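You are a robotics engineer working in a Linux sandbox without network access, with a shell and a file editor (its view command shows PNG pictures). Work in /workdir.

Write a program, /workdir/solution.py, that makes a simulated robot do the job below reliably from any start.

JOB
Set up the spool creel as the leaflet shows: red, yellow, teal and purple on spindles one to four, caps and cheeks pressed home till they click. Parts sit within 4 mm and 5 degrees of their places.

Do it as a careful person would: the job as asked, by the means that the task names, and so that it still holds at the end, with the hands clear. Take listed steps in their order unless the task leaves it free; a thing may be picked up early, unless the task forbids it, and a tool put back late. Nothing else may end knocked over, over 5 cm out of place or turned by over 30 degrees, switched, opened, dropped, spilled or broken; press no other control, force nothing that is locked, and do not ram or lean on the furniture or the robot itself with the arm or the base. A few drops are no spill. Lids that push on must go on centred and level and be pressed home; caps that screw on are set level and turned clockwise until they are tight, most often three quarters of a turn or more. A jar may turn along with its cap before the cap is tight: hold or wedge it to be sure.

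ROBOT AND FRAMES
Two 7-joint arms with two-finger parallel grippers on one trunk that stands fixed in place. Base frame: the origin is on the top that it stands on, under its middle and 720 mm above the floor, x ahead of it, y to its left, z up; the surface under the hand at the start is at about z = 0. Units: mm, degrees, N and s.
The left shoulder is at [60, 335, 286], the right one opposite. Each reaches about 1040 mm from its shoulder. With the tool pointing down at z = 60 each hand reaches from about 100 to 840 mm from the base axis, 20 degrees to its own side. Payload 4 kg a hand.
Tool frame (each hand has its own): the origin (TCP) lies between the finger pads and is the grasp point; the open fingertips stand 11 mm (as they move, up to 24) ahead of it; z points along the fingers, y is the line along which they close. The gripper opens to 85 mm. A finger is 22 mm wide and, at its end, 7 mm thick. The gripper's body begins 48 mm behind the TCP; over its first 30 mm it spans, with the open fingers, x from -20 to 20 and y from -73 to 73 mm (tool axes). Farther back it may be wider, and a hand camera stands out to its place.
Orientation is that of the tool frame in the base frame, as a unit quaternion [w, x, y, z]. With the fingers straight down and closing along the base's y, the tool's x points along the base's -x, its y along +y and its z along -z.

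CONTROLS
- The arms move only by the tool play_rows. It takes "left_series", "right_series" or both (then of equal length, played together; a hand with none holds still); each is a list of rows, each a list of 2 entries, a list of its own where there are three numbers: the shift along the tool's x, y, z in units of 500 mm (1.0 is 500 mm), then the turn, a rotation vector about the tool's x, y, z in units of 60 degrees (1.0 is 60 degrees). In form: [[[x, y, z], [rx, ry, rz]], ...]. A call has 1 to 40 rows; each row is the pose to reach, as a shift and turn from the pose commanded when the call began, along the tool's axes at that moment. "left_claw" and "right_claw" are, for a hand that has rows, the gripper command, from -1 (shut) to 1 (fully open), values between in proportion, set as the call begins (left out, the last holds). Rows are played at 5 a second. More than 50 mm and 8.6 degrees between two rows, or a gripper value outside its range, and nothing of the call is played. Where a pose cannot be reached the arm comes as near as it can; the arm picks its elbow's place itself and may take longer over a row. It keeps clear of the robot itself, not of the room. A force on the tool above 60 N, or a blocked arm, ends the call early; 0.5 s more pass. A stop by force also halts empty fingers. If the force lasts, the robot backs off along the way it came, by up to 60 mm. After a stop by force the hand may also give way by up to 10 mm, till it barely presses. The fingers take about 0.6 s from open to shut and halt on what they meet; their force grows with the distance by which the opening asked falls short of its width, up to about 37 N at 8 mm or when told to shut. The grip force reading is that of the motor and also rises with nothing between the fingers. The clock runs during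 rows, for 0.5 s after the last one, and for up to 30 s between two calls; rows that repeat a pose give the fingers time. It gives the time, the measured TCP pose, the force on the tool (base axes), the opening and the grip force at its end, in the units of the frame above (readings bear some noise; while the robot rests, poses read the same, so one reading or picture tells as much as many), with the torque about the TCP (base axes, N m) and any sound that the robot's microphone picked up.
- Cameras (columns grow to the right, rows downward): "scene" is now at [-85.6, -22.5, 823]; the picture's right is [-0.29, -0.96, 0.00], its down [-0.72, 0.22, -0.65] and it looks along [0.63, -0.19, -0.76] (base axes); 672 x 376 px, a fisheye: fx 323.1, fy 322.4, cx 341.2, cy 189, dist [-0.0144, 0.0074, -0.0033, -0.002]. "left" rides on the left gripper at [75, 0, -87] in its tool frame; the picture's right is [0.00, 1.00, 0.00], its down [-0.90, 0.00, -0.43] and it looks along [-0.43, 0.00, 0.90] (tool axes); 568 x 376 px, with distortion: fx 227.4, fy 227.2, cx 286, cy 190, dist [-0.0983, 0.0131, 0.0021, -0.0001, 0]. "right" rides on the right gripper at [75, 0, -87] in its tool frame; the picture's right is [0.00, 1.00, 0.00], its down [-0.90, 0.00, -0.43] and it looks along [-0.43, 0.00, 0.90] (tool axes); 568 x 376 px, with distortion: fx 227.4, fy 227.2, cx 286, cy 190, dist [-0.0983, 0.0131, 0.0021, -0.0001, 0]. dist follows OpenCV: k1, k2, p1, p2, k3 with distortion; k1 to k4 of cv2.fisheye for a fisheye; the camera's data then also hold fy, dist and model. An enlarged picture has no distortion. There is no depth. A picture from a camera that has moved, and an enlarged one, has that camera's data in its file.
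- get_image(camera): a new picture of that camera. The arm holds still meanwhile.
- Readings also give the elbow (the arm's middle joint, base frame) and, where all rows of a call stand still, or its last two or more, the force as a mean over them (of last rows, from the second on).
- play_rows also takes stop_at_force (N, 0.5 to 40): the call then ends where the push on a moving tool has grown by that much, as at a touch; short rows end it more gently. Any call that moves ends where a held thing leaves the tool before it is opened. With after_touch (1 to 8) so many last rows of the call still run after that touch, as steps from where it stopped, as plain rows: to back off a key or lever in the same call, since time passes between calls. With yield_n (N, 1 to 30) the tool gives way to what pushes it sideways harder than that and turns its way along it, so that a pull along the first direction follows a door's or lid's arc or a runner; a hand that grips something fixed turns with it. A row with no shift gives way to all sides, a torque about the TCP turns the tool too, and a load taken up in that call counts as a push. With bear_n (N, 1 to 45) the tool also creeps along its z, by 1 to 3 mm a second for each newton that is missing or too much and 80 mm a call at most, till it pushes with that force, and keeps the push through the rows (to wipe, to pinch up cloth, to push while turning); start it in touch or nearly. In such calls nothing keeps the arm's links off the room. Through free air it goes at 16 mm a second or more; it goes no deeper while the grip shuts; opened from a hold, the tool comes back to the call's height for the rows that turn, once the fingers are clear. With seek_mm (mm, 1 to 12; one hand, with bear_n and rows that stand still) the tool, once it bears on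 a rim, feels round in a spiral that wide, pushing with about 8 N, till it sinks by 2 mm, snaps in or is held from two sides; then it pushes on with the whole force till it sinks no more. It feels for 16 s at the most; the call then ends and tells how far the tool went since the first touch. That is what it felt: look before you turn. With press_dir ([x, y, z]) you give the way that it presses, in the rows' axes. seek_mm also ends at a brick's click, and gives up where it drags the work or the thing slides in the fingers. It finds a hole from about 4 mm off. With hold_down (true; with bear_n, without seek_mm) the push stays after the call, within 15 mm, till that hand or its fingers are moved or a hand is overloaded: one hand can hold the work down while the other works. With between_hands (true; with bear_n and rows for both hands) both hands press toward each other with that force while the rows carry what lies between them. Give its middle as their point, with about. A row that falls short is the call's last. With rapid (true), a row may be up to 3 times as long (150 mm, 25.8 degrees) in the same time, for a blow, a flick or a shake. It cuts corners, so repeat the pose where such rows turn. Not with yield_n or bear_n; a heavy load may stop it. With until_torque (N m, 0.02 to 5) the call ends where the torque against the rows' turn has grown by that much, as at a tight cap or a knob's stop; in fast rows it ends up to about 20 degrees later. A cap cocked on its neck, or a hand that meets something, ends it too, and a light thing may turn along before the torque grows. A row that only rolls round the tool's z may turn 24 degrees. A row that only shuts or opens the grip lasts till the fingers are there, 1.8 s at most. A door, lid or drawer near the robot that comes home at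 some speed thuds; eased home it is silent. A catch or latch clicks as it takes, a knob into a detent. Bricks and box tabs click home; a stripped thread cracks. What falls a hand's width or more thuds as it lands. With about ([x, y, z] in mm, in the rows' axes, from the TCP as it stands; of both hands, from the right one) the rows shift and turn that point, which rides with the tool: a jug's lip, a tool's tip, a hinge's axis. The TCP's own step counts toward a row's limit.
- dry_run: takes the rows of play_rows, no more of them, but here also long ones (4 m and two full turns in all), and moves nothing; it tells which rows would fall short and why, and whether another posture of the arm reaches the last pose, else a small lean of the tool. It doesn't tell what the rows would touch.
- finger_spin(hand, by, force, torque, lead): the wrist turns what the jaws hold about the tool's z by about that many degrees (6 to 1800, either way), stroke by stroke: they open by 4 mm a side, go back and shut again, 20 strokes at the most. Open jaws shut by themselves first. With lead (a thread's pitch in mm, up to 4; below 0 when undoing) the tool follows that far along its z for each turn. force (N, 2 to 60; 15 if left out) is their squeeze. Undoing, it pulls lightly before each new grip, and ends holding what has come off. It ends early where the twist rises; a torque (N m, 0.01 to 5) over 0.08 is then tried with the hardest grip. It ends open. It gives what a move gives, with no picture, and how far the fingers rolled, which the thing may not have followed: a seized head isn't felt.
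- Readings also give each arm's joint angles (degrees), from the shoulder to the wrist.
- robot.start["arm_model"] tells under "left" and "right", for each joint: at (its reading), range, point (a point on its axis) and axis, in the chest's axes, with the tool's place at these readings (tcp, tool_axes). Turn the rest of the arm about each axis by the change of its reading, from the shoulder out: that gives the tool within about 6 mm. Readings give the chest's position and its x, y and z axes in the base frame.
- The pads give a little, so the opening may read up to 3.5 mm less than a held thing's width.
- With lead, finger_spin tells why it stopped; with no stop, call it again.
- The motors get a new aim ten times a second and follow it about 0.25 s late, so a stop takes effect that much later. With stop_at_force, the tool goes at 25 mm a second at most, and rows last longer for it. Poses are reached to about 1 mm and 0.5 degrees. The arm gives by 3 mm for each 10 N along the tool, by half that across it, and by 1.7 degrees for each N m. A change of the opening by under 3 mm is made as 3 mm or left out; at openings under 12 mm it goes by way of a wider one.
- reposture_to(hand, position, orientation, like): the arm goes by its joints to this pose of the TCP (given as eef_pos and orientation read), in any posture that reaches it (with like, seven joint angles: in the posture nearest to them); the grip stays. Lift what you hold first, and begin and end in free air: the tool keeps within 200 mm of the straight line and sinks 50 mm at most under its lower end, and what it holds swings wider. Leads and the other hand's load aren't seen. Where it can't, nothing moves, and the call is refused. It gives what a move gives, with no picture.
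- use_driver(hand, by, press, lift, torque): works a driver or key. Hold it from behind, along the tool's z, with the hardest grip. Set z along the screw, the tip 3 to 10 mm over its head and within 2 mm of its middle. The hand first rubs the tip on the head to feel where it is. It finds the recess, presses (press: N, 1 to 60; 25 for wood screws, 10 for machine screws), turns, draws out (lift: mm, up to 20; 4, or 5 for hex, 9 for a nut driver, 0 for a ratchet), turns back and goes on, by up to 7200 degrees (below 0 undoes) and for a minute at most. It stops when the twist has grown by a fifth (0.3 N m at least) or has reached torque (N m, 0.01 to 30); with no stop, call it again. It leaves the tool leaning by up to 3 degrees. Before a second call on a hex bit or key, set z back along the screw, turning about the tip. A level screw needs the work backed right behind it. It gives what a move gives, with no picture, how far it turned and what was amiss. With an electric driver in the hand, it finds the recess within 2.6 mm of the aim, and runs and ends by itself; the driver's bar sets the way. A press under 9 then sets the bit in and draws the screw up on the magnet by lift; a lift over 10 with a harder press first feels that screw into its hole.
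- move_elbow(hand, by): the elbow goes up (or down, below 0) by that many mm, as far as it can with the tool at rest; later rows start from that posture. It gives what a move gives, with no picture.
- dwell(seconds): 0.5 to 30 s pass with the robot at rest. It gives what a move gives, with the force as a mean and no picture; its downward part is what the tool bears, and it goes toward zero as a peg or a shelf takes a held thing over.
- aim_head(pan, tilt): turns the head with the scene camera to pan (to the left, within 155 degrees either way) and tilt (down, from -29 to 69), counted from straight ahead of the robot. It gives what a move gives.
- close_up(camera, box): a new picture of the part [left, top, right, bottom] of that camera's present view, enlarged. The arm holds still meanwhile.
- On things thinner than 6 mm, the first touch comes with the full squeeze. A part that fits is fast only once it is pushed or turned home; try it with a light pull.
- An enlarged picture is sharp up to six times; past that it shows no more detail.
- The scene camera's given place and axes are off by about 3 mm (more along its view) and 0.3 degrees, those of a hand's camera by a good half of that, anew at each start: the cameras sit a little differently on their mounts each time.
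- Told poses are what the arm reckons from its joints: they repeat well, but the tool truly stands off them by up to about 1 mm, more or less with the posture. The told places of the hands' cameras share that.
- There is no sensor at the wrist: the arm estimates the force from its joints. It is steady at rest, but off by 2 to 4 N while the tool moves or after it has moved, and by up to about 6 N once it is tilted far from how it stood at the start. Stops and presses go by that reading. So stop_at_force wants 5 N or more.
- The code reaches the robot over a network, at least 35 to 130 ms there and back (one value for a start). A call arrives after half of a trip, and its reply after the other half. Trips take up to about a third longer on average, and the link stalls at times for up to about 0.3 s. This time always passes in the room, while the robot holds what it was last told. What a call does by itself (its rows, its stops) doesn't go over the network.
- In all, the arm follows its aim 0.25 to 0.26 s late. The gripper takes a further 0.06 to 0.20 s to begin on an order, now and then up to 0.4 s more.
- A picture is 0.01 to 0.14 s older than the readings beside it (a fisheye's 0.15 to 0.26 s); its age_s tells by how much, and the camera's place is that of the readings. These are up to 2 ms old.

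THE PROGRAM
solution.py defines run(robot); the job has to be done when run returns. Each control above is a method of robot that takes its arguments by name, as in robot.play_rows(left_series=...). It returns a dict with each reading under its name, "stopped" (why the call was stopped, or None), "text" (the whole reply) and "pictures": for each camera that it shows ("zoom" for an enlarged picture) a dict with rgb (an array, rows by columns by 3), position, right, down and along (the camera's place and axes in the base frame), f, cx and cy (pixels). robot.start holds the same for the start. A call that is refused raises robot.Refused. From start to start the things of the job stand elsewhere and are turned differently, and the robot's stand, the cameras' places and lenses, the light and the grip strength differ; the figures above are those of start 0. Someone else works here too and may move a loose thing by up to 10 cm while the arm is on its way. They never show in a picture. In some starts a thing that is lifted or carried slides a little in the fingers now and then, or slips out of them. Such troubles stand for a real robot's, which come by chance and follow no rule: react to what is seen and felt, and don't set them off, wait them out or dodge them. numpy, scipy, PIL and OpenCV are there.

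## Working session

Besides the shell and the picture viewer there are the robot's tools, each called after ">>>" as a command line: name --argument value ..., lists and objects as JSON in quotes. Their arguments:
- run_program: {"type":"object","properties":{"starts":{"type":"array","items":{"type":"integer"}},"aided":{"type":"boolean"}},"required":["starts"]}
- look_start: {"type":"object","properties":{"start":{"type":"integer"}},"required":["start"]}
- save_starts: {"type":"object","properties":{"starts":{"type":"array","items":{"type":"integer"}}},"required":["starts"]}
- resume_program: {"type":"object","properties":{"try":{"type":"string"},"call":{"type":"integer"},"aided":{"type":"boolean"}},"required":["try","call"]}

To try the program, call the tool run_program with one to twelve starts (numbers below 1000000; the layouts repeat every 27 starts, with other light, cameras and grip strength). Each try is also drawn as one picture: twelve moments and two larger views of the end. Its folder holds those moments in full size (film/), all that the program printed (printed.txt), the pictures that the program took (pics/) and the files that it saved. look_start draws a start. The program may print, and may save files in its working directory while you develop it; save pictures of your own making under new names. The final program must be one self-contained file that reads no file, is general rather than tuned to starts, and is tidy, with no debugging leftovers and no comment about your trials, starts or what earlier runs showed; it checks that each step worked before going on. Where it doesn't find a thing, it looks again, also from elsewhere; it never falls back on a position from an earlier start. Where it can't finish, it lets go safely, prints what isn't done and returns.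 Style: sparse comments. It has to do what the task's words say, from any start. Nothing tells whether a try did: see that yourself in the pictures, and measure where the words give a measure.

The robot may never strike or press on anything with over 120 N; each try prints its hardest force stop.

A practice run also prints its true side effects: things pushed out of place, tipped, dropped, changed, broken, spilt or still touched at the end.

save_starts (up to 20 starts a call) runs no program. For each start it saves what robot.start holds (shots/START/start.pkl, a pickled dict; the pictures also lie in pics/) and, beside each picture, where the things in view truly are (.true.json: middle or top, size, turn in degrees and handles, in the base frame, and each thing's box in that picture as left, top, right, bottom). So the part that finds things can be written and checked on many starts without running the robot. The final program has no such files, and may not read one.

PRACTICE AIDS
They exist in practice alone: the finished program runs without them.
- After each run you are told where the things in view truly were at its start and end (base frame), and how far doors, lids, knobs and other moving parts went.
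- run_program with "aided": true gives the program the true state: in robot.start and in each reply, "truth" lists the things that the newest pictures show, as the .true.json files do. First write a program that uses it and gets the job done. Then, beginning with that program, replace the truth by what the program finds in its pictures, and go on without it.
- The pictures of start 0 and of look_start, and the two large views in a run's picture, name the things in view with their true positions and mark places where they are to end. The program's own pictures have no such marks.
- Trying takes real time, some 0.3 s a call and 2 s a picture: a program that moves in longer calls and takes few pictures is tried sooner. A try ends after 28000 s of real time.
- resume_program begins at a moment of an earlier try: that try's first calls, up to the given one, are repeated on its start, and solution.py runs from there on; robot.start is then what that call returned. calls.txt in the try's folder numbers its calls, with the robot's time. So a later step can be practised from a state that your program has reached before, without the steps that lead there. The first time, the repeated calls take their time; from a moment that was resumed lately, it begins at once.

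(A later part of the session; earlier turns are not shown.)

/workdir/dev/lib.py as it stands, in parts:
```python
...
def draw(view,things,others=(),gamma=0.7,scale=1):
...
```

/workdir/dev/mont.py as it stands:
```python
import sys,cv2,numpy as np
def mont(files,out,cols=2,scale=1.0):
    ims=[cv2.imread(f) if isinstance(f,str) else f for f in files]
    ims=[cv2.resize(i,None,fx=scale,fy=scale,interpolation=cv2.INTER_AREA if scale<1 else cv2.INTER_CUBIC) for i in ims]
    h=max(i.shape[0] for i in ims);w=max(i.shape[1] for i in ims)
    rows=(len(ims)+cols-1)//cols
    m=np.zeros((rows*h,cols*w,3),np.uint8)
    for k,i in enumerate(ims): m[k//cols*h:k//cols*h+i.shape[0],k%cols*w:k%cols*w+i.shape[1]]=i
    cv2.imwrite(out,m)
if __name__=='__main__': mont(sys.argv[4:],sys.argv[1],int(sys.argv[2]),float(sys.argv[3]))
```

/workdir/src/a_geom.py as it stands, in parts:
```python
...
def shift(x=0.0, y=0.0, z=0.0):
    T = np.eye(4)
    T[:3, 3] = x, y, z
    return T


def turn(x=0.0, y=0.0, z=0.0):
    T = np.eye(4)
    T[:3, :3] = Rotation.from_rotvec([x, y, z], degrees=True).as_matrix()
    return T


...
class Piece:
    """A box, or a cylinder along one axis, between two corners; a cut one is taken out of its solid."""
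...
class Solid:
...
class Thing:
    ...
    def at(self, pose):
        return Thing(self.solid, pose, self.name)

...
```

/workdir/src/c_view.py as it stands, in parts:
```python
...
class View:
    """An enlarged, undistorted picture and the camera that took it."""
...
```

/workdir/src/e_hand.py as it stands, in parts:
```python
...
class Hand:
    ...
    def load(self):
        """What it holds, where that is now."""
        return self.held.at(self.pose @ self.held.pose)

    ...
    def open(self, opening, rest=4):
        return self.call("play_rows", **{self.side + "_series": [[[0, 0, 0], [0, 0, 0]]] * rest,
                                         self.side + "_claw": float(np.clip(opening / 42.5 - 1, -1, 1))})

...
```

```bash
cd /workdir/runs/011_start3; grep -A14 -E "INSERT" log.txt | grep -E "insert|let_go|verify|INSERT" | cut -c1-420 | sed -E 's/q \[[^]]*\] //' | sed -n '21,200p'
```

```text
 286.8 #140 INSERT right 
 289.2 #141    play r insert 5 {} [383.6 197.4 185. ] F [-1.5  1.4 -2.1] gap 50.5 27.1  
 297.7 #145    play r insert 6 {'stop_at_force': 8} [384.7 197.3  91.2] F [-1.8  1.8  0.5] gap 50.5 26.2 {'stopped': "stopped in row 6 (right hand): the force on the tool changed by as much as was asked; the commanded pose now lies on the row's line, as far along as the tool got", 'stopped in row 6 (right hand)': "the force on the tool changed by as much as was asked; the commanded pose now l
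 299.0 #146    play r let_go 3 {'right_claw': 0.38} [384.7 197.3  91.2] F [-1.6  1.9  0.1] gap 59.7 0.1  
 300.6 #148   fit 51 verify red spool share 0.98 moved [-1.05  0.78  1.24 -0.09  0.31  0.  ] at [384.14 198.57  30.19] -89.4 err [-0.8  -0.62  0.19]
 319.1 #162 INSERT right 
 321.6 #163    play r insert 5 {} [384.6 127.  186.2] F [-1.4  3.2  1.2] gap 50.5 22.0  
 329.8 #167    play r insert 6 {'stop_at_force': 8} [384.3 127.6  91.4] F [-3.3  2.6  1.1] gap 50.5 22.6 {'stopped': "stopped in row 6 (right hand): the force on the tool changed by as much as was asked; the commanded pose now lies on the row's line, as far along as the tool got", 'stopped in row 6 (right hand)': "the force on the tool changed by as much as was asked; the commanded pos
 331.2 #168    play r let_go 3 {'right_claw': 0.38} [384.4 127.6  91.4] F [-3.1  2.6  0.8] gap 58.7 0.0  
 332.8 #170   fit 58 verify yellow spool share 0.95 moved [-0.42 -0.85  1.19 -0.17  0.15  0.  ] at [383.04 128.15  30.26] -89.5 err [-0.86 -0.94  0.26]
 349.1 #184 INSERT right 
 351.5 #185    play r insert 5 {} [383.5  59.3 183.6] F [-0.2  2.3 -2.1] gap 50.5 26.0  
 359.9 #189    play r insert 6 {'stop_at_force': 8} [383.8  58.6  89.2] F [-3.4  1.9  0.6] gap 50.5 26.5 {'stopped': "stopped in row 6 (right hand): the force on the tool changed by as much as was asked; the commanded pose now lies on the row's line, as far along as the tool got", 'stopped in row 6 (right hand)': "the force on the tool changed by as much as was asked; the commanded pose now l
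 361.5 #190    play r let_go 3 {'right_claw': 0.38} [383.8  58.6  89.1] F [-3.4  2.1  0.3] gap 59.7 0.1  
 363.1 #192   fit 65 verify teal spool share 0.91 moved [-0.36 -1.23  0.76 -0.15 -0.06 -0.  ] at [382.66  57.66  30.02] -89.4 err [-1.25 -1.3   0.02]
 391.9 #210 INSERT left 
 394.3 #211    play l insert 5 {} [384.7 -10.3 185.8] F [-2.5 -1.5 -0.6] gap 50.8 26.4  
 402.5 #215    play l insert 6 {'stop_at_force': 8} [384.6 -10.1  91.3] F [-3.1  1.6  0.9] gap 50.8 25.9 {'stopped': "stopped in row 6 (left hand): the force on the tool changed by as much as was asked; the commanded pose now lies on the row's line, as far along as the tool got", 'stopped in row 6 (left hand)': "the force on the tool changed by as much as was asked; the commanded pose now lie
 403.9 #216    play l let_go 3 {'left_claw': 0.38} [384.6 -10.1  91.3] F [-2.9  1.4  0.4] gap 58.7 0.0  
 405.5 #218   fit 72 verify purple spool share 0.96 moved [ 1.25  0.3   1.27 -0.09  0.14  0.  ] at [384.11 -11.2   30.08] -89.5 err [-0.84 -1.28  0.08]
 430.5 #236 INSERT left 
 432.8 #237    play l insert 5 {} [383.3 197.3 151.1] F [ 0.  -0.4  0.6] gap 20.8 22.3  
 435.7 #239    play l insert 3 {'stop_at_force': 8} [383.  197.4 130.1] F [-1.8 -1.2  2.6] gap 20.8 22.4 {'stopped': "stopped in row 3 (left hand): the force on the tool changed by as much as was asked; the commanded pose now lies on the row's line, as far along as the tool got", 'stopped in row 3 (left hand)': "the force on the tool changed by as much as was asked; the commanded pose 
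 437.7 #240    play l insert 7 {'bear_n': 20, 'press_dir': [0.01, -0.01, 1.0]} [383.5 197.5 127.8] F [-5.9 -0.2 17.7] gap 20.8 21.8  
 439.6 #241    play l insert 7 {'bear_n': 35, 'press_dir': [0.01, -0.01, 1.0]} [383.5 197.6 123.8] F [-9.7  1.4 35.1] gap 20.5 22.1  
 441.6 #242    play l insert 7 {'bear_n': 45, 'press_dir': [0.01, -0.01, 1.0]} [383.4 197.5 123.7] F [-11.8   2.6  44.7] gap 20.5 21.4  
 443.9 #243    play l let_go 3 {'left_claw': -0.32} [383.2 197.4 123.9] F [-1.9 -2.1 -0.2] gap 29.0 0.1  
 445.1 #245   fit 79 verify cap share 0.95 moved [0.01 0.32 4.15 0.   0.7  0.  ] at [383.24 198.13 102.98] -89.7 err [-0.76 -0.99 -1.13]
 465.6 #260 INSERT left 
 468.1 #261    play l insert 5 {} [386.  130.6 151. ] F [-0.7 -0.1 -0.8] gap 20.8 24.2  
 473.3 #265    play l insert 3 {'stop_at_force': 8} [386.6 129.9 131.5] F [-1.4  0.   2. ] gap 20.8 24.0 {'stopped': "stopped in row 2 (left hand): the force on the tool changed by as much as was asked; the commanded pose now lies on the row's line, as far along as the tool got", 'stopped in row 2 (left hand)': "the force on the tool changed by as much as was asked; the commanded pose 
 475.3 #266    play l insert 7 {'bear_n': 20, 'press_dir': [0.21, -0.0, 0.98]} [386.7 129.7 130.7] F [-4.2  0.3 19. ] gap 20.8 24.5  
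 477.2 #267    play l insert 7 {'bear_n': 35, 'press_dir': [0.21, -0.0, 0.98]} [387.3 129.8 125.3] F [-4.8  3.5 34.5] gap 20.8 24.3  
 479.2 #268    play l insert 7 {'bear_n': 45, 'press_dir': [0.21, -0.0, 0.98]} [387.3 129.7 125.1] F [-7.5  4.9 46.2] gap 20.8 24.1  
 481.5 #269    play l let_go 3 {'left_claw': -0.32} [387.1 129.9 125.5] F [-1.7  0.4  2.4] gap 28.7 0.0  
 482.7 #271   fit 86 verify cap share 0.93 moved [ 0.08  0.52  4.12 -0.88  0.   -0.  ] at [383.01 128.15 103.22] -89.7 err [-1.84 -0.85 -0.89]
 502.4 #288 INSERT left 
 504.9 #289    play l insert 5 {} [387.6  60.5 152.5] F [-1.4 -2.9  1. ] gap 20.8 24.5  
 510.1 #293    play l insert 3 {'stop_at_force': 8} [387.6  59.  132.2] F [-1.7 -0.4  1. ] gap 20.8 24.0 {'stopped': "stopped in row 3 (left hand): the force on the tool changed by as much as was asked; the commanded pose now lies on the row's line, as far along as the tool got", 'stopped in row 3 (left hand)': "the force on the tool changed by as much as was asked; the commanded pose 
 512.0 #294    play l insert 7 {'bear_n': 20, 'press_dir': [0.21, -0.0, 0.98]} [387.   58.9 130.7] F [-5.2  3.4 19.4] gap 20.8 23.8 {'heard': 'snap'} heard: snap
 514.0 #295    play l insert 7 {'bear_n': 35, 'press_dir': [0.21, -0.0, 0.98]} [388.   58.7 125.2] F [-6.5  5.2 34.3] gap 20.8 24.5  
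 516.0 #296    play l insert 7 {'bear_n': 45, 'press_dir': [0.21, -0.0, 0.98]} [388.1  58.7 125.1] F [-8.5  6.9 44.6] gap 20.8 24.8  
 518.4 #297    play l let_go 3 {'left_claw': -0.32} [388.4  59.  126.2] F [-0.8  0.6  0.2] gap 28.7 0.1 {'heard': 'pop'} heard: pop
 519.5 #299   fit 93 verify cap share 0.93 moved [-0.11  0.54  4.61 -0.18 -0.04  0.  ] at [383.46  58.52 103.4 ] -89.7 err [-2.51 -0.47 -0.7 ]
 548.2 #316 INSERT right 
 550.5 #317    play r insert 5 {} [381.5  -9.2 150.3] F [-0.4  1.6  0.3] gap 20.8 25.3  
 554.5 #320    play r insert 3 {'stop_at_force': 8} [381.4  -9.8 131.3] F [0.3 1.2 2.2] gap 20.8 25.2 {'stopped': "stopped in row 2 (right hand): the force on the tool changed by as much as was asked; the commanded pose now lies on the row's line, as far along as the tool got", 'stopped in row 2 (right hand)': "the force on the tool changed by as much as was asked; the commanded pose n
 556.5 #321    play r insert 7 {'bear_n': 20, 'press_dir': [0.21, 0.01, 0.98]} [381.9  -9.3 131.1] F [-3.6 -2.2 19.6] gap 20.8 26.1  
 558.4 #322    play r insert 7 {'bear_n': 35, 'press_dir': [0.21, 0.01, 0.98]} [382.   -9.7 124.8] F [-7.6 -4.4 36.5] gap 20.8 25.8  
 560.4 #323    play r insert 7 {'bear_n': 45, 'press_dir': [0.21, 0.01, 0.98]} [382.1  -9.7 124.7] F [-9.1 -6.2 44.5] gap 20.8 25.4  
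 562.3 #324    play r let_go 3 {'right_claw': -0.32} [382.   -9.8 124.8] F [-2.2  1.5  1.1] gap 28.7 0.0  
 563.5 #326   fit 100 verify cap share 0.91 moved [-0.6   0.55  4.53 -0.84  0.18 -0.  ] at [385.18 -12.58 102.53] -89.5 err [-0.68 -1.61 -1.57]
 596.8 #344 INSERT left 
 600.1 #345    play l insert 10 {} [302.1 192.7 101.3] F [-1.4 -1.1 -1.2] gap 11.9 25.7  
 604.1 #348    play l insert 3 {'stop_at_force': 8} [301.2 193.7  81.4] F [-1.6 -0.7  1.2] gap 11.9 24.7 {'stopped': "stopped in row 3 (left hand): the force on the tool changed by as much as was asked; the commanded pose now lies on the row's line, as far along as the tool got", 'stopped in row 3 (left hand)': "the force on the tool changed by as much as was asked; the commanded pose 
 606.1 #349    play l insert 7 {'bear_n': 20, 'press_dir': [0.19, -0.01, 0.98]} [301.2 193.9  80.1] F [-3.8  0.1 18.8] gap 11.9 25.5 {'heard': 'snap'} heard: snap
 608.1 #350    play l insert 7 {'bear_n': 35, 'press_dir': [0.19, -0.01, 0.98]} [302.3 193.5  68. ] F [-2.3  1.3 24.9] gap 11.9 25.7  
 610.1 #351    play l insert 7 {'bear_n': 45, 'press_dir': [0.19, -0.01, 0.98]} [303.5 193.8  52.1] F [-4.1  2.4 42.2] gap 11.9 24.4  
 612.4 #352    play l let_go 3 {'left_claw': -0.53} [303.9 193.5  53. ] F [ 0.  -1.2  1.9] gap 20.5 0.1 {'heard': 'pop'} heard: pop
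 614.4 #354   fit 109 verify cheek share 0.93 moved [ 2.95  0.32  1.98  0.55 -0.83  0.89] at [298.63 193.41  25.72] 1.1 err 
 631.1 #367 INSERT left 
 634.4 #368    play l insert 10 {} [301.8  -6.1 101.3] F [-3.6 -1.5  0.6] gap 11.9 24.3  
 637.2 #370    play l insert 3 {'stop_at_force': 8} [301.1  -6.3  81.3] F [-1.2 -2.   3.5] gap 11.9 24.4 {'stopped': "stopped in row 3 (left hand): the force on the tool changed by as much as was asked; the commanded pose now lies on the row's line, as far along as the tool got", 'stopped in row 3 (left hand)': "the force on the tool changed by as much as was asked; the commanded pose 
 639.2 #371    play l insert 7 {'bear_n': 20, 'press_dir': [0.18, -0.0, 0.98]} [301.2  -6.2  80.2] F [-3.   0.7 18.5] gap 11.9 24.8 {'heard': 'snap'} heard: snap
 641.2 #372    play l insert 7 {'bear_n': 35, 'press_dir': [0.18, -0.0, 0.98]} [302.3  -6.   68. ] F [-3.6  3.6 25.6] gap 11.9 24.9  
 643.2 #373    play l insert 7 {'bear_n': 45, 'press_dir': [0.18, -0.0, 0.98]} [303.1  -6.1  50.5] F [-5.2  8.3 45. ] gap 11.9 23.9  
 645.4 #374    play l let_go 3 {'left_claw': -0.53} [303.1  -6.1  50.5] F [-1.6 -0.9  0.8] gap 20.5 0.0  
 647.4 #376   fit 116 verify cheek share 0.95 moved [ 1.59 -0.57 -0.69 -0.39 -0.54  0.87] at [298.2   -7.25  23.43] 1.1 err 
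 684.6 #392 INSERT right 
 687.4 #393    play r insert 7 {} [296.8  96.  162.8] F [0.6 1.6 1.6] gap 5.9 26.1  
 691.7 #395    play r insert 4 {'stop_at_force': 8} [296.7  97.  107.5] F [-1.7  1.7  2.5] gap 5.9 26.1 {'stopped': "stopped in row 4 (right hand): the force on the tool changed by as much as was asked; the commanded pose now lies on the row's line, as far along as the tool got", 'stopped in row 4 (right hand)': "the force on the tool changed by as much as was asked; the command
 693.0 #396    play r let_go 3 {'right_claw': -0.67} [296.7  97.  107.4] F [-2.2  1.5  2. ] gap 13.9 0.0  
 694.4 #398   fit 122 verify reed share 0.99 moved [ 0.37 -0.62 -2.75 -0.55 -0.54 -0.1 ] at [296.37  91.36  32.42] -89.3 err [-1.34 -2.35 -5.88]
```

```bash
cd /workdir/runs; for d in 011_start3 011_start11; do echo $d; grep -E "STEP (cap|cheek|reed)|heard|verify (cap|cheek|reed)|seek" $d/log.txt | sed -E "s/q \[[^]]*\] //; s/\{'stopped.*'heard'/STOP heard/" | cut -c1-200; done; grep -v "^ " 011_start3/log.txt | head -3
```

```text
011_start3
 405.5 #218 STEP cap 
 445.1 #245   fit 79 verify cap share 0.95 moved [0.01 0.32 4.15 0.   0.7  0.  ] at [383.24 198.13 102.98] -89.7 err [-0.76 -0.99 -1.13]
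 445.1 #245 STEP cap 
 482.7 #271   fit 86 verify cap share 0.93 moved [ 0.08  0.52  4.12 -0.88  0.   -0.  ] at [383.01 128.15 103.22] -89.7 err [-1.84 -0.85 -0.89]
 482.7 #271 STEP cap 
 512.0 #294    play l insert 7 {'bear_n': 20, 'press_dir': [0.21, -0.0, 0.98]} [387.   58.9 130.7] F [-5.2  3.4 19.4] gap 20.8 23.8 {'heard': 'snap'} heard: snap
 518.4 #297    play l let_go 3 {'left_claw': -0.32} [388.4  59.  126.2] F [-0.8  0.6  0.2] gap 28.7 0.1 {'heard': 'pop'} heard: pop
 519.5 #299   fit 93 verify cap share 0.93 moved [-0.11  0.54  4.61 -0.18 -0.04  0.  ] at [383.46  58.52 103.4 ] -89.7 err [-2.51 -0.47 -0.7 ]
 519.5 #299 STEP cap 
 563.5 #326   fit 100 verify cap share 0.91 moved [-0.6   0.55  4.53 -0.84  0.18 -0.  ] at [385.18 -12.58 102.53] -89.5 err [-0.68 -1.61 -1.57]
 563.5 #326 STEP cheek 
 606.1 #349    play l insert 7 {'bear_n': 20, 'press_dir': [0.19, -0.01, 0.98]} [301.2 193.9  80.1] F [-3.8  0.1 18.8] gap 11.9 25.5 {'heard': 'snap'} heard: snap
 612.4 #352    play l let_go 3 {'left_claw': -0.53} [303.9 193.5  53. ] F [ 0.  -1.2  1.9] gap 20.5 0.1 {'heard': 'pop'} heard: pop
 614.4 #354   fit 109 verify cheek share 0.93 moved [ 2.95  0.32  1.98  0.55 -0.83  0.89] at [298.63 193.41  25.72] 1.1 err 
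 614.4 #354 STEP cheek 
 639.2 #371    play l insert 7 {'bear_n': 20, 'press_dir': [0.18, -0.0, 0.98]} [301.2  -6.2  80.2] F [-3.   0.7 18.5] gap 11.9 24.8 {'heard': 'snap'} heard: snap
 647.4 #376   fit 116 verify cheek share 0.95 moved [ 1.59 -0.57 -0.69 -0.39 -0.54  0.87] at [298.2   -7.25  23.43] 1.1 err 
 647.4 #376 STEP reed 
 694.4 #398   fit 122 verify reed share 0.99 moved [ 0.37 -0.62 -2.75 -0.55 -0.54 -0.1 ] at [296.37  91.36  32.42] -89.3 err [-1.34 -2.35 -5.88]
011_start11
 364.3 #210 STEP cap 
 397.4 #231    play r insert 3 {'stop_at_force': 8} [130.6  65.5 129.7] F [ 0.5  1.5 -3.6] gap 20.4 24.4 STOP heard: 'snap', 'stopped in row 3 (right hand)': "the force on the tool changed by as much 
 406.1 #237   fit 80 verify cap share 0.88 moved [ 0.47 -0.38  2.89  0.61 -0.97  0.  ] at [131.4   65.52 102.36] -4.2 err [-0.78  0.43 -0.74]
 406.1 #237 STEP cap 
 433.3 #259    play r insert 7 {'bear_n': 20, 'press_dir': [0.03, -0.01, 1.0]} [201.3  59.7 127.3] F [-1.2 -4.8 19.2] gap 20.4 25.0 {'heard': 'snap'} heard: snap
 440.1 #264   fit 87 verify cap share 0.88 moved [ 0.71 -0.02  3.84  0.25 -1.21  0.  ] at [201.06  60.01 102.87] -4.2 err [-1.15 -0.02 -0.23]
 440.1 #264 STEP cap 
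 468.5 #284    play l insert 3 {'stop_at_force': 8} [272.   54.8 129.2] F [ 0.3  1.  -2.4] gap 20.8 27.1 STOP heard: 'snap', 'stopped in row 3 (left hand)': "the force on the tool changed by as much a
 476.6 #288    play l let_go 3 {'left_claw': -0.32} [271.5  54.2 125.1] F [-0.4 -0.8 -0.7] gap 29.2 0.0 {'heard': 'pop'} heard: pop
 477.8 #290   fit 94 verify cap share 0.89 moved [ 0.72  0.05  3.99  1.13 -0.29  0.  ] at [271.34  55.15 103.35] -4.4 err [-0.72  0.96 -0.75]
 477.8 #290 STEP cap 
 513.3 #314    play r insert 7 {'bear_n': 20, 'press_dir': [0.02, 0.01, 1.0]} [340.5  50.  126.9] F [-3.8 -4.3 17. ] gap 20.4 25.2 {'heard': 'snap'} heard: snap
 520.1 #319   fit 101 verify cap share 0.87 moved [ 0.5  -0.46  2.76 -1.68 -0.39  0.  ] at [340.02  49.47 102.72] -4.1 err [-1.03  0.76 -0.38]
 520.1 #319 STEP cheek 
 561.5 #344    play l insert 7 {'bear_n': 35, 'press_dir': [0.21, -0.0, 0.98]} [129.9 -26.9  57.9] F [-1.9  1.  18.7] gap 12.0 27.9 {'heard': 'snap'} heard: snap
 567.6 #348   fit 110 verify cheek share 0.90 moved [-2.81  0.07  0.13  0.15  1.2   0.12] at [129.23 -23.73  24.98] 85.7 err 
 567.6 #348 STEP cheek 
 601.6 #368    play r insert 3 {'stop_at_force': 8} [329.5 -33.2  79.9] F [ 0.9  1.4 -3.4] gap 12.0 28.3 STOP heard: 'snap', 'stopped in row 3 (right hand)': "the force on the tool changed by as much 
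 611.2 #374   fit 117 verify cheek share 0.91 moved [ 3.29 -0.62  0.35  0.12 -1.39 -0.29] at [328.15 -33.45  25.34] 85.6 err 
 611.2 #374 STEP reed 
 658.0 #396   fit 123 verify reed share 0.99 moved [-0.94 -0.39 -0.05 -0.15  1.68 -0.09] at [226.56 -28.85  35.82] -4.2 err [-1.53  0.16 -1.5 ]
```

```bash
cd /workdir/runs/011_start3/fits; python ../../../dev/mont.py /workdir/pics/a.png 3 1 076.jpg 078.jpg 079.jpg 105.jpg 108.jpg 109.jpg 119.jpg 121.jpg 122.jpg; grep -E "fit (7[4-9]|10[1-9]|11[7-9]|12[0-2]) " ../log.txt | cut -c1-200
```

```text
 418.2 #226   fit 74 fetch cap share 0.96 moved [-0.08  0.54 -0.43  0.   -0.    0.  ] at [584.77 418.22  -1.45] 0.0 err [-1.23 -1.78 -1.55]
 430.5 #234   fit 75 check_load cap share 0.93 moved [-0.3   0.27 -0.27 -0.54  0.64 -0.  ] at [382.12 244.19 137.49] 60.3 err [-0.89 -0.66 -1.61]
 430.5 #235   fit 76 find_again base share 0.88 moved [ 1.75  0.65  0.03 -0.09  0.04 -0.21] at [336.5   92.88  -0.17] -89.7 err [-1.41 -1.16 -0.37]
 430.5 #235   fit 77 find_again base share 0.88 moved [-0.   -0.01 -0.   -0.01 -0.01  0.  ] at [336.49  92.88  -0.17] -89.7 err [-1.41 -1.15 -0.37]
 430.5 #236   fit 78 aim base share 0.90 moved [ 0.37  0.09 -0.01 -0.    0.   -0.  ] at [336.58  92.51  -0.18] -89.7 err [-1.42 -1.49 -0.38]
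 445.1 #245   fit 79 verify cap share 0.95 moved [0.01 0.32 4.15 0.   0.7  0.  ] at [383.24 198.13 102.98] -89.7 err [-0.76 -0.99 -1.13]
 566.8 #328   fit 101 find_again rack share 0.89 moved [ 3.62 -5.21 -0.48 -0.09 -0.09  1.91] at [ 276.62 -264.35   -0.48] 13.9 err 
 566.8 #328   fit 102 find_again rack share 0.92 moved [ 0.    0.02  0.29 -0.11 -0.18  0.03] at [ 276.62 -264.32   -0.19] 13.9 err 
 583.2 #334   fit 103 fetch cheek share 0.90 moved [ 2.73  1.5   1.92 -0.19 -1.11 -0.19] at [ 192.83 -185.62   20.61] 13.7 err 
 585.5 #336   fit 104 fetch cheek share 0.92 moved [ 1.56  0.59  0.72  0.64 -0.45  0.1 ] at [ 194.19 -184.67   21.37] 13.8 err 
 596.8 #342   fit 105 check_load cheek share 0.96 moved [ 4.4  -0.41 -1.12 -0.43 -1.2  -1.1 ] at [251.22 168.19 150.3 ] 179.3 err 
 596.8 #343   fit 106 find_again base share 0.90 moved [-1.86 -0.61  0.68 -0.   -0.01 -0.21] at [336.12  93.27  -0.32] -89.7 err [-1.88 -0.72 -0.52]
 596.8 #343   fit 107 find_again base share 0.90 moved [ 0.02  0.02  0.07  0.    0.03 -0.01] at [336.14  93.26  -0.26] -89.7 err [-1.86 -0.77 -0.46]
 596.8 #344   fit 108 aim base share 0.91 moved [0.11 0.21 0.01 0.   0.   0.  ] at [336.35  93.15  -0.25] -89.7 err [-1.65 -0.85 -0.45]
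 614.4 #354   fit 109 verify cheek share 0.93 moved [ 2.95  0.32  1.98  0.55 -0.83  0.89] at [298.63 193.41  25.72] 1.1 err 
 670.7 #382   fit 117 fetch reed share 0.99 moved [-0.5   1.42  0.43  0.18  0.4  -0.1 ] at [ 296.18 -345.53   16.52] 13.8 err [-0.76 -0.5   0.22]
 673.0 #384   fit 118 fetch reed share 0.94 moved [ 0.1  -0.57 -1.06  0.08  0.13 -0.17] at [ 296.41 -346.05   15.46] 13.7 err [-0.45 -1.05 -0.84]
 684.6 #391   fit 119 check_load reed share 1.00 moved [-1.05  0.08 -1.64 -0.07  0.67 -0.25] at [275.22 136.93 131.12] 90.2 err [ 0.09 -1.61 -3.18]
 684.6 #392   fit 120 find_again base share 0.95 moved [ 1.17  0.78 -0.6   0.02 -0.06  0.49] at [336.94  92.33  -0.48] -89.2 err [-1.08 -1.61 -0.68]
 684.6 #392   fit 121 find_again base share 0.95 moved [ 0.06  0.04 -0.34  0.12 -0.13  0.01] at [336.98  92.27  -0.83] -89.2 err [-1.16 -1.54 -1.03]
 694.4 #398   fit 122 verify reed share 0.99 moved [ 0.37 -0.62 -2.75 -0.55 -0.54 -0.1 ] at [296.37  91.36  32.42] -89.3 err [-1.34 -2.35 -5.88]
```

View /workdir/pics/a.png

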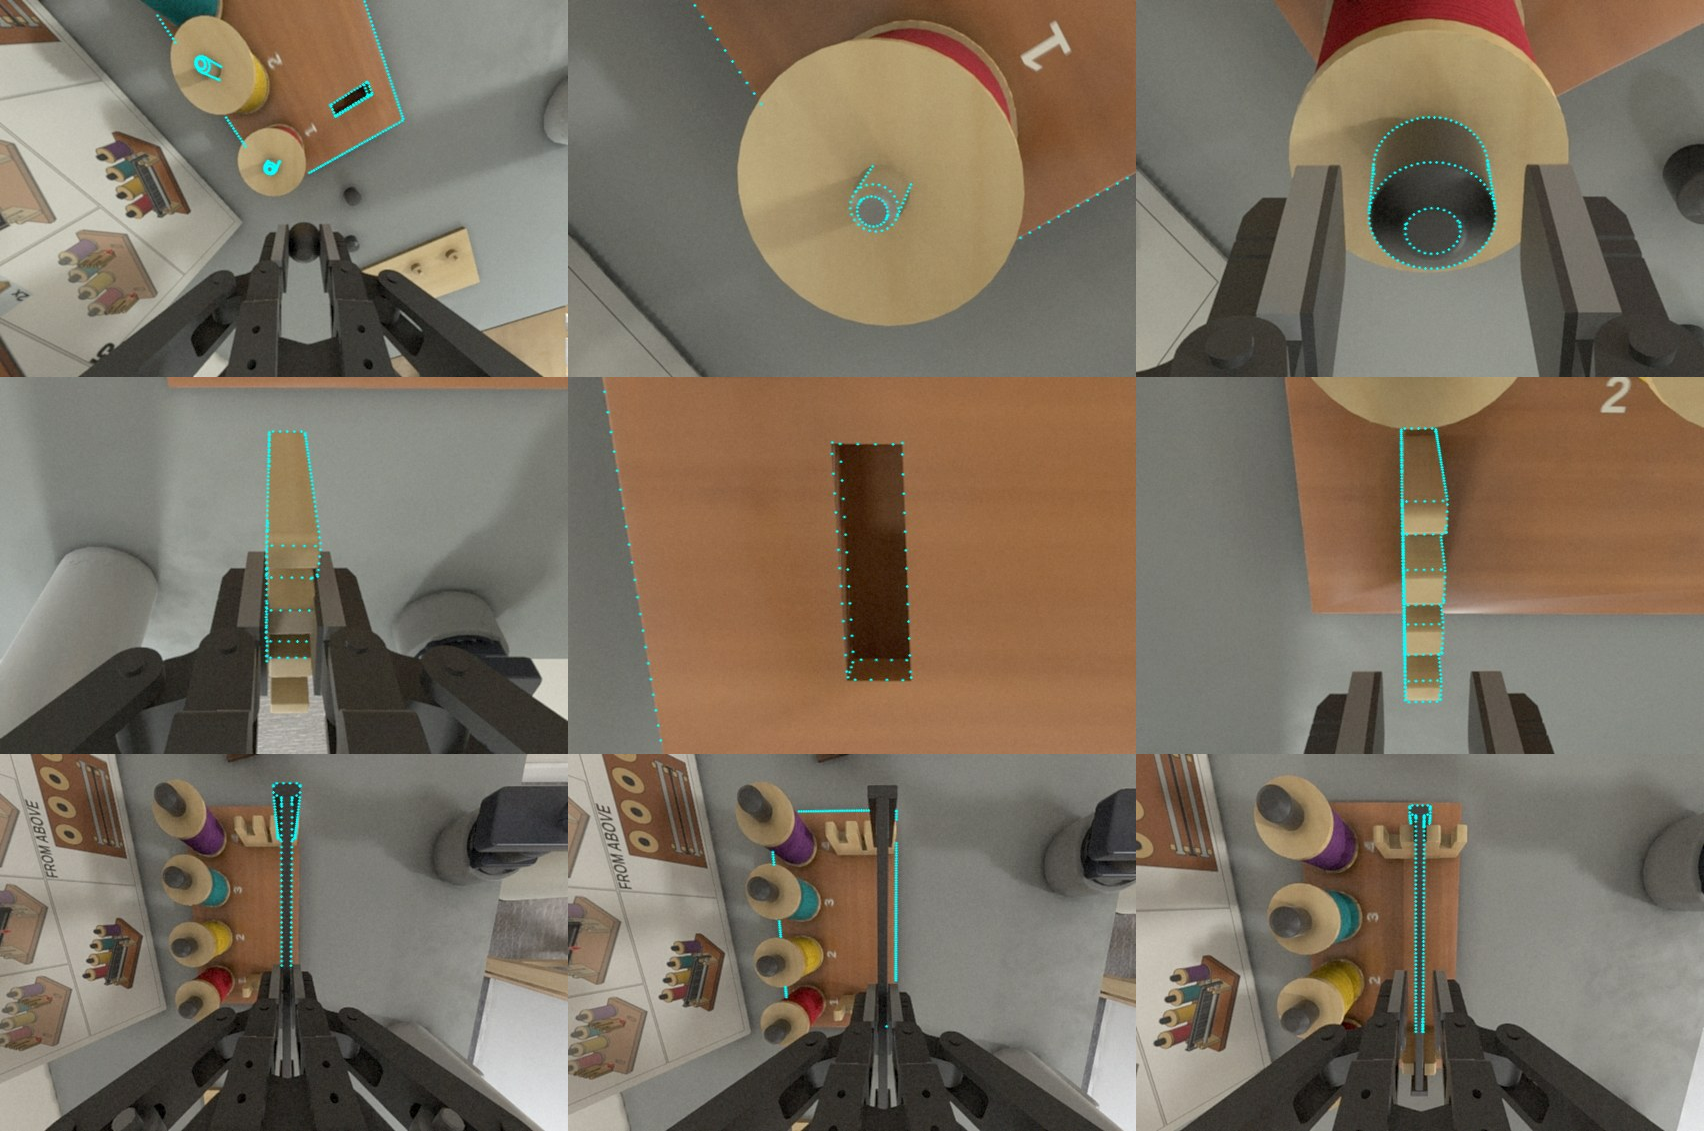

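```bash
cd /workdir/dev; cat >> lib.py <<'EOF'
def unspec(s):
    sol,pose,name=s
    if isinstance(sol,str): sol=globals()[sol]
    else: sol=Solid(*[Piece(*zip(m-h,m+h),axis=a,cut=c,drawn=d) for m,h,a,c,d in sol])
    return Thing(sol,pose,name)
def F(run,k):
    d=pickle.load(open(f'/workdir/runs/{run}/fits/{k:03d}.pkl','rb')); vs=[]
    for x in d['views']:
        v=View.__new__(View); v.__dict__.update(x); v.rgb=cv2.imdecode(x['rgb'],1); v.screens=[unspec(s) for s in x['screens']]; vs.append(v)
    return vs,unspec(d['thing']),d['spread'],[unspec(s) for s in d['others']]
EOF
cat > c1.py <<'EOF'
from lib import *
T=shift(189.6,-186.6,19.5)@turn(z=13.8)
ims=[]
for k in (103,104):
    vs,t,sp,o=F('011_start3',k); ims.append(draw(vs[0],[t.at(T)],scale=1.6))
vs,t,sp,o=F('011_start3',105); ims.append(draw(vs[0],[],scale=1.6))
vs,t,sp,o=F('011_start3',109); ims.append(draw(vs[0],[t],scale=1.6))
mont(ims,'../pics/a.png',2,1)
EOF
python c1.py
```

```text
(no output)
```

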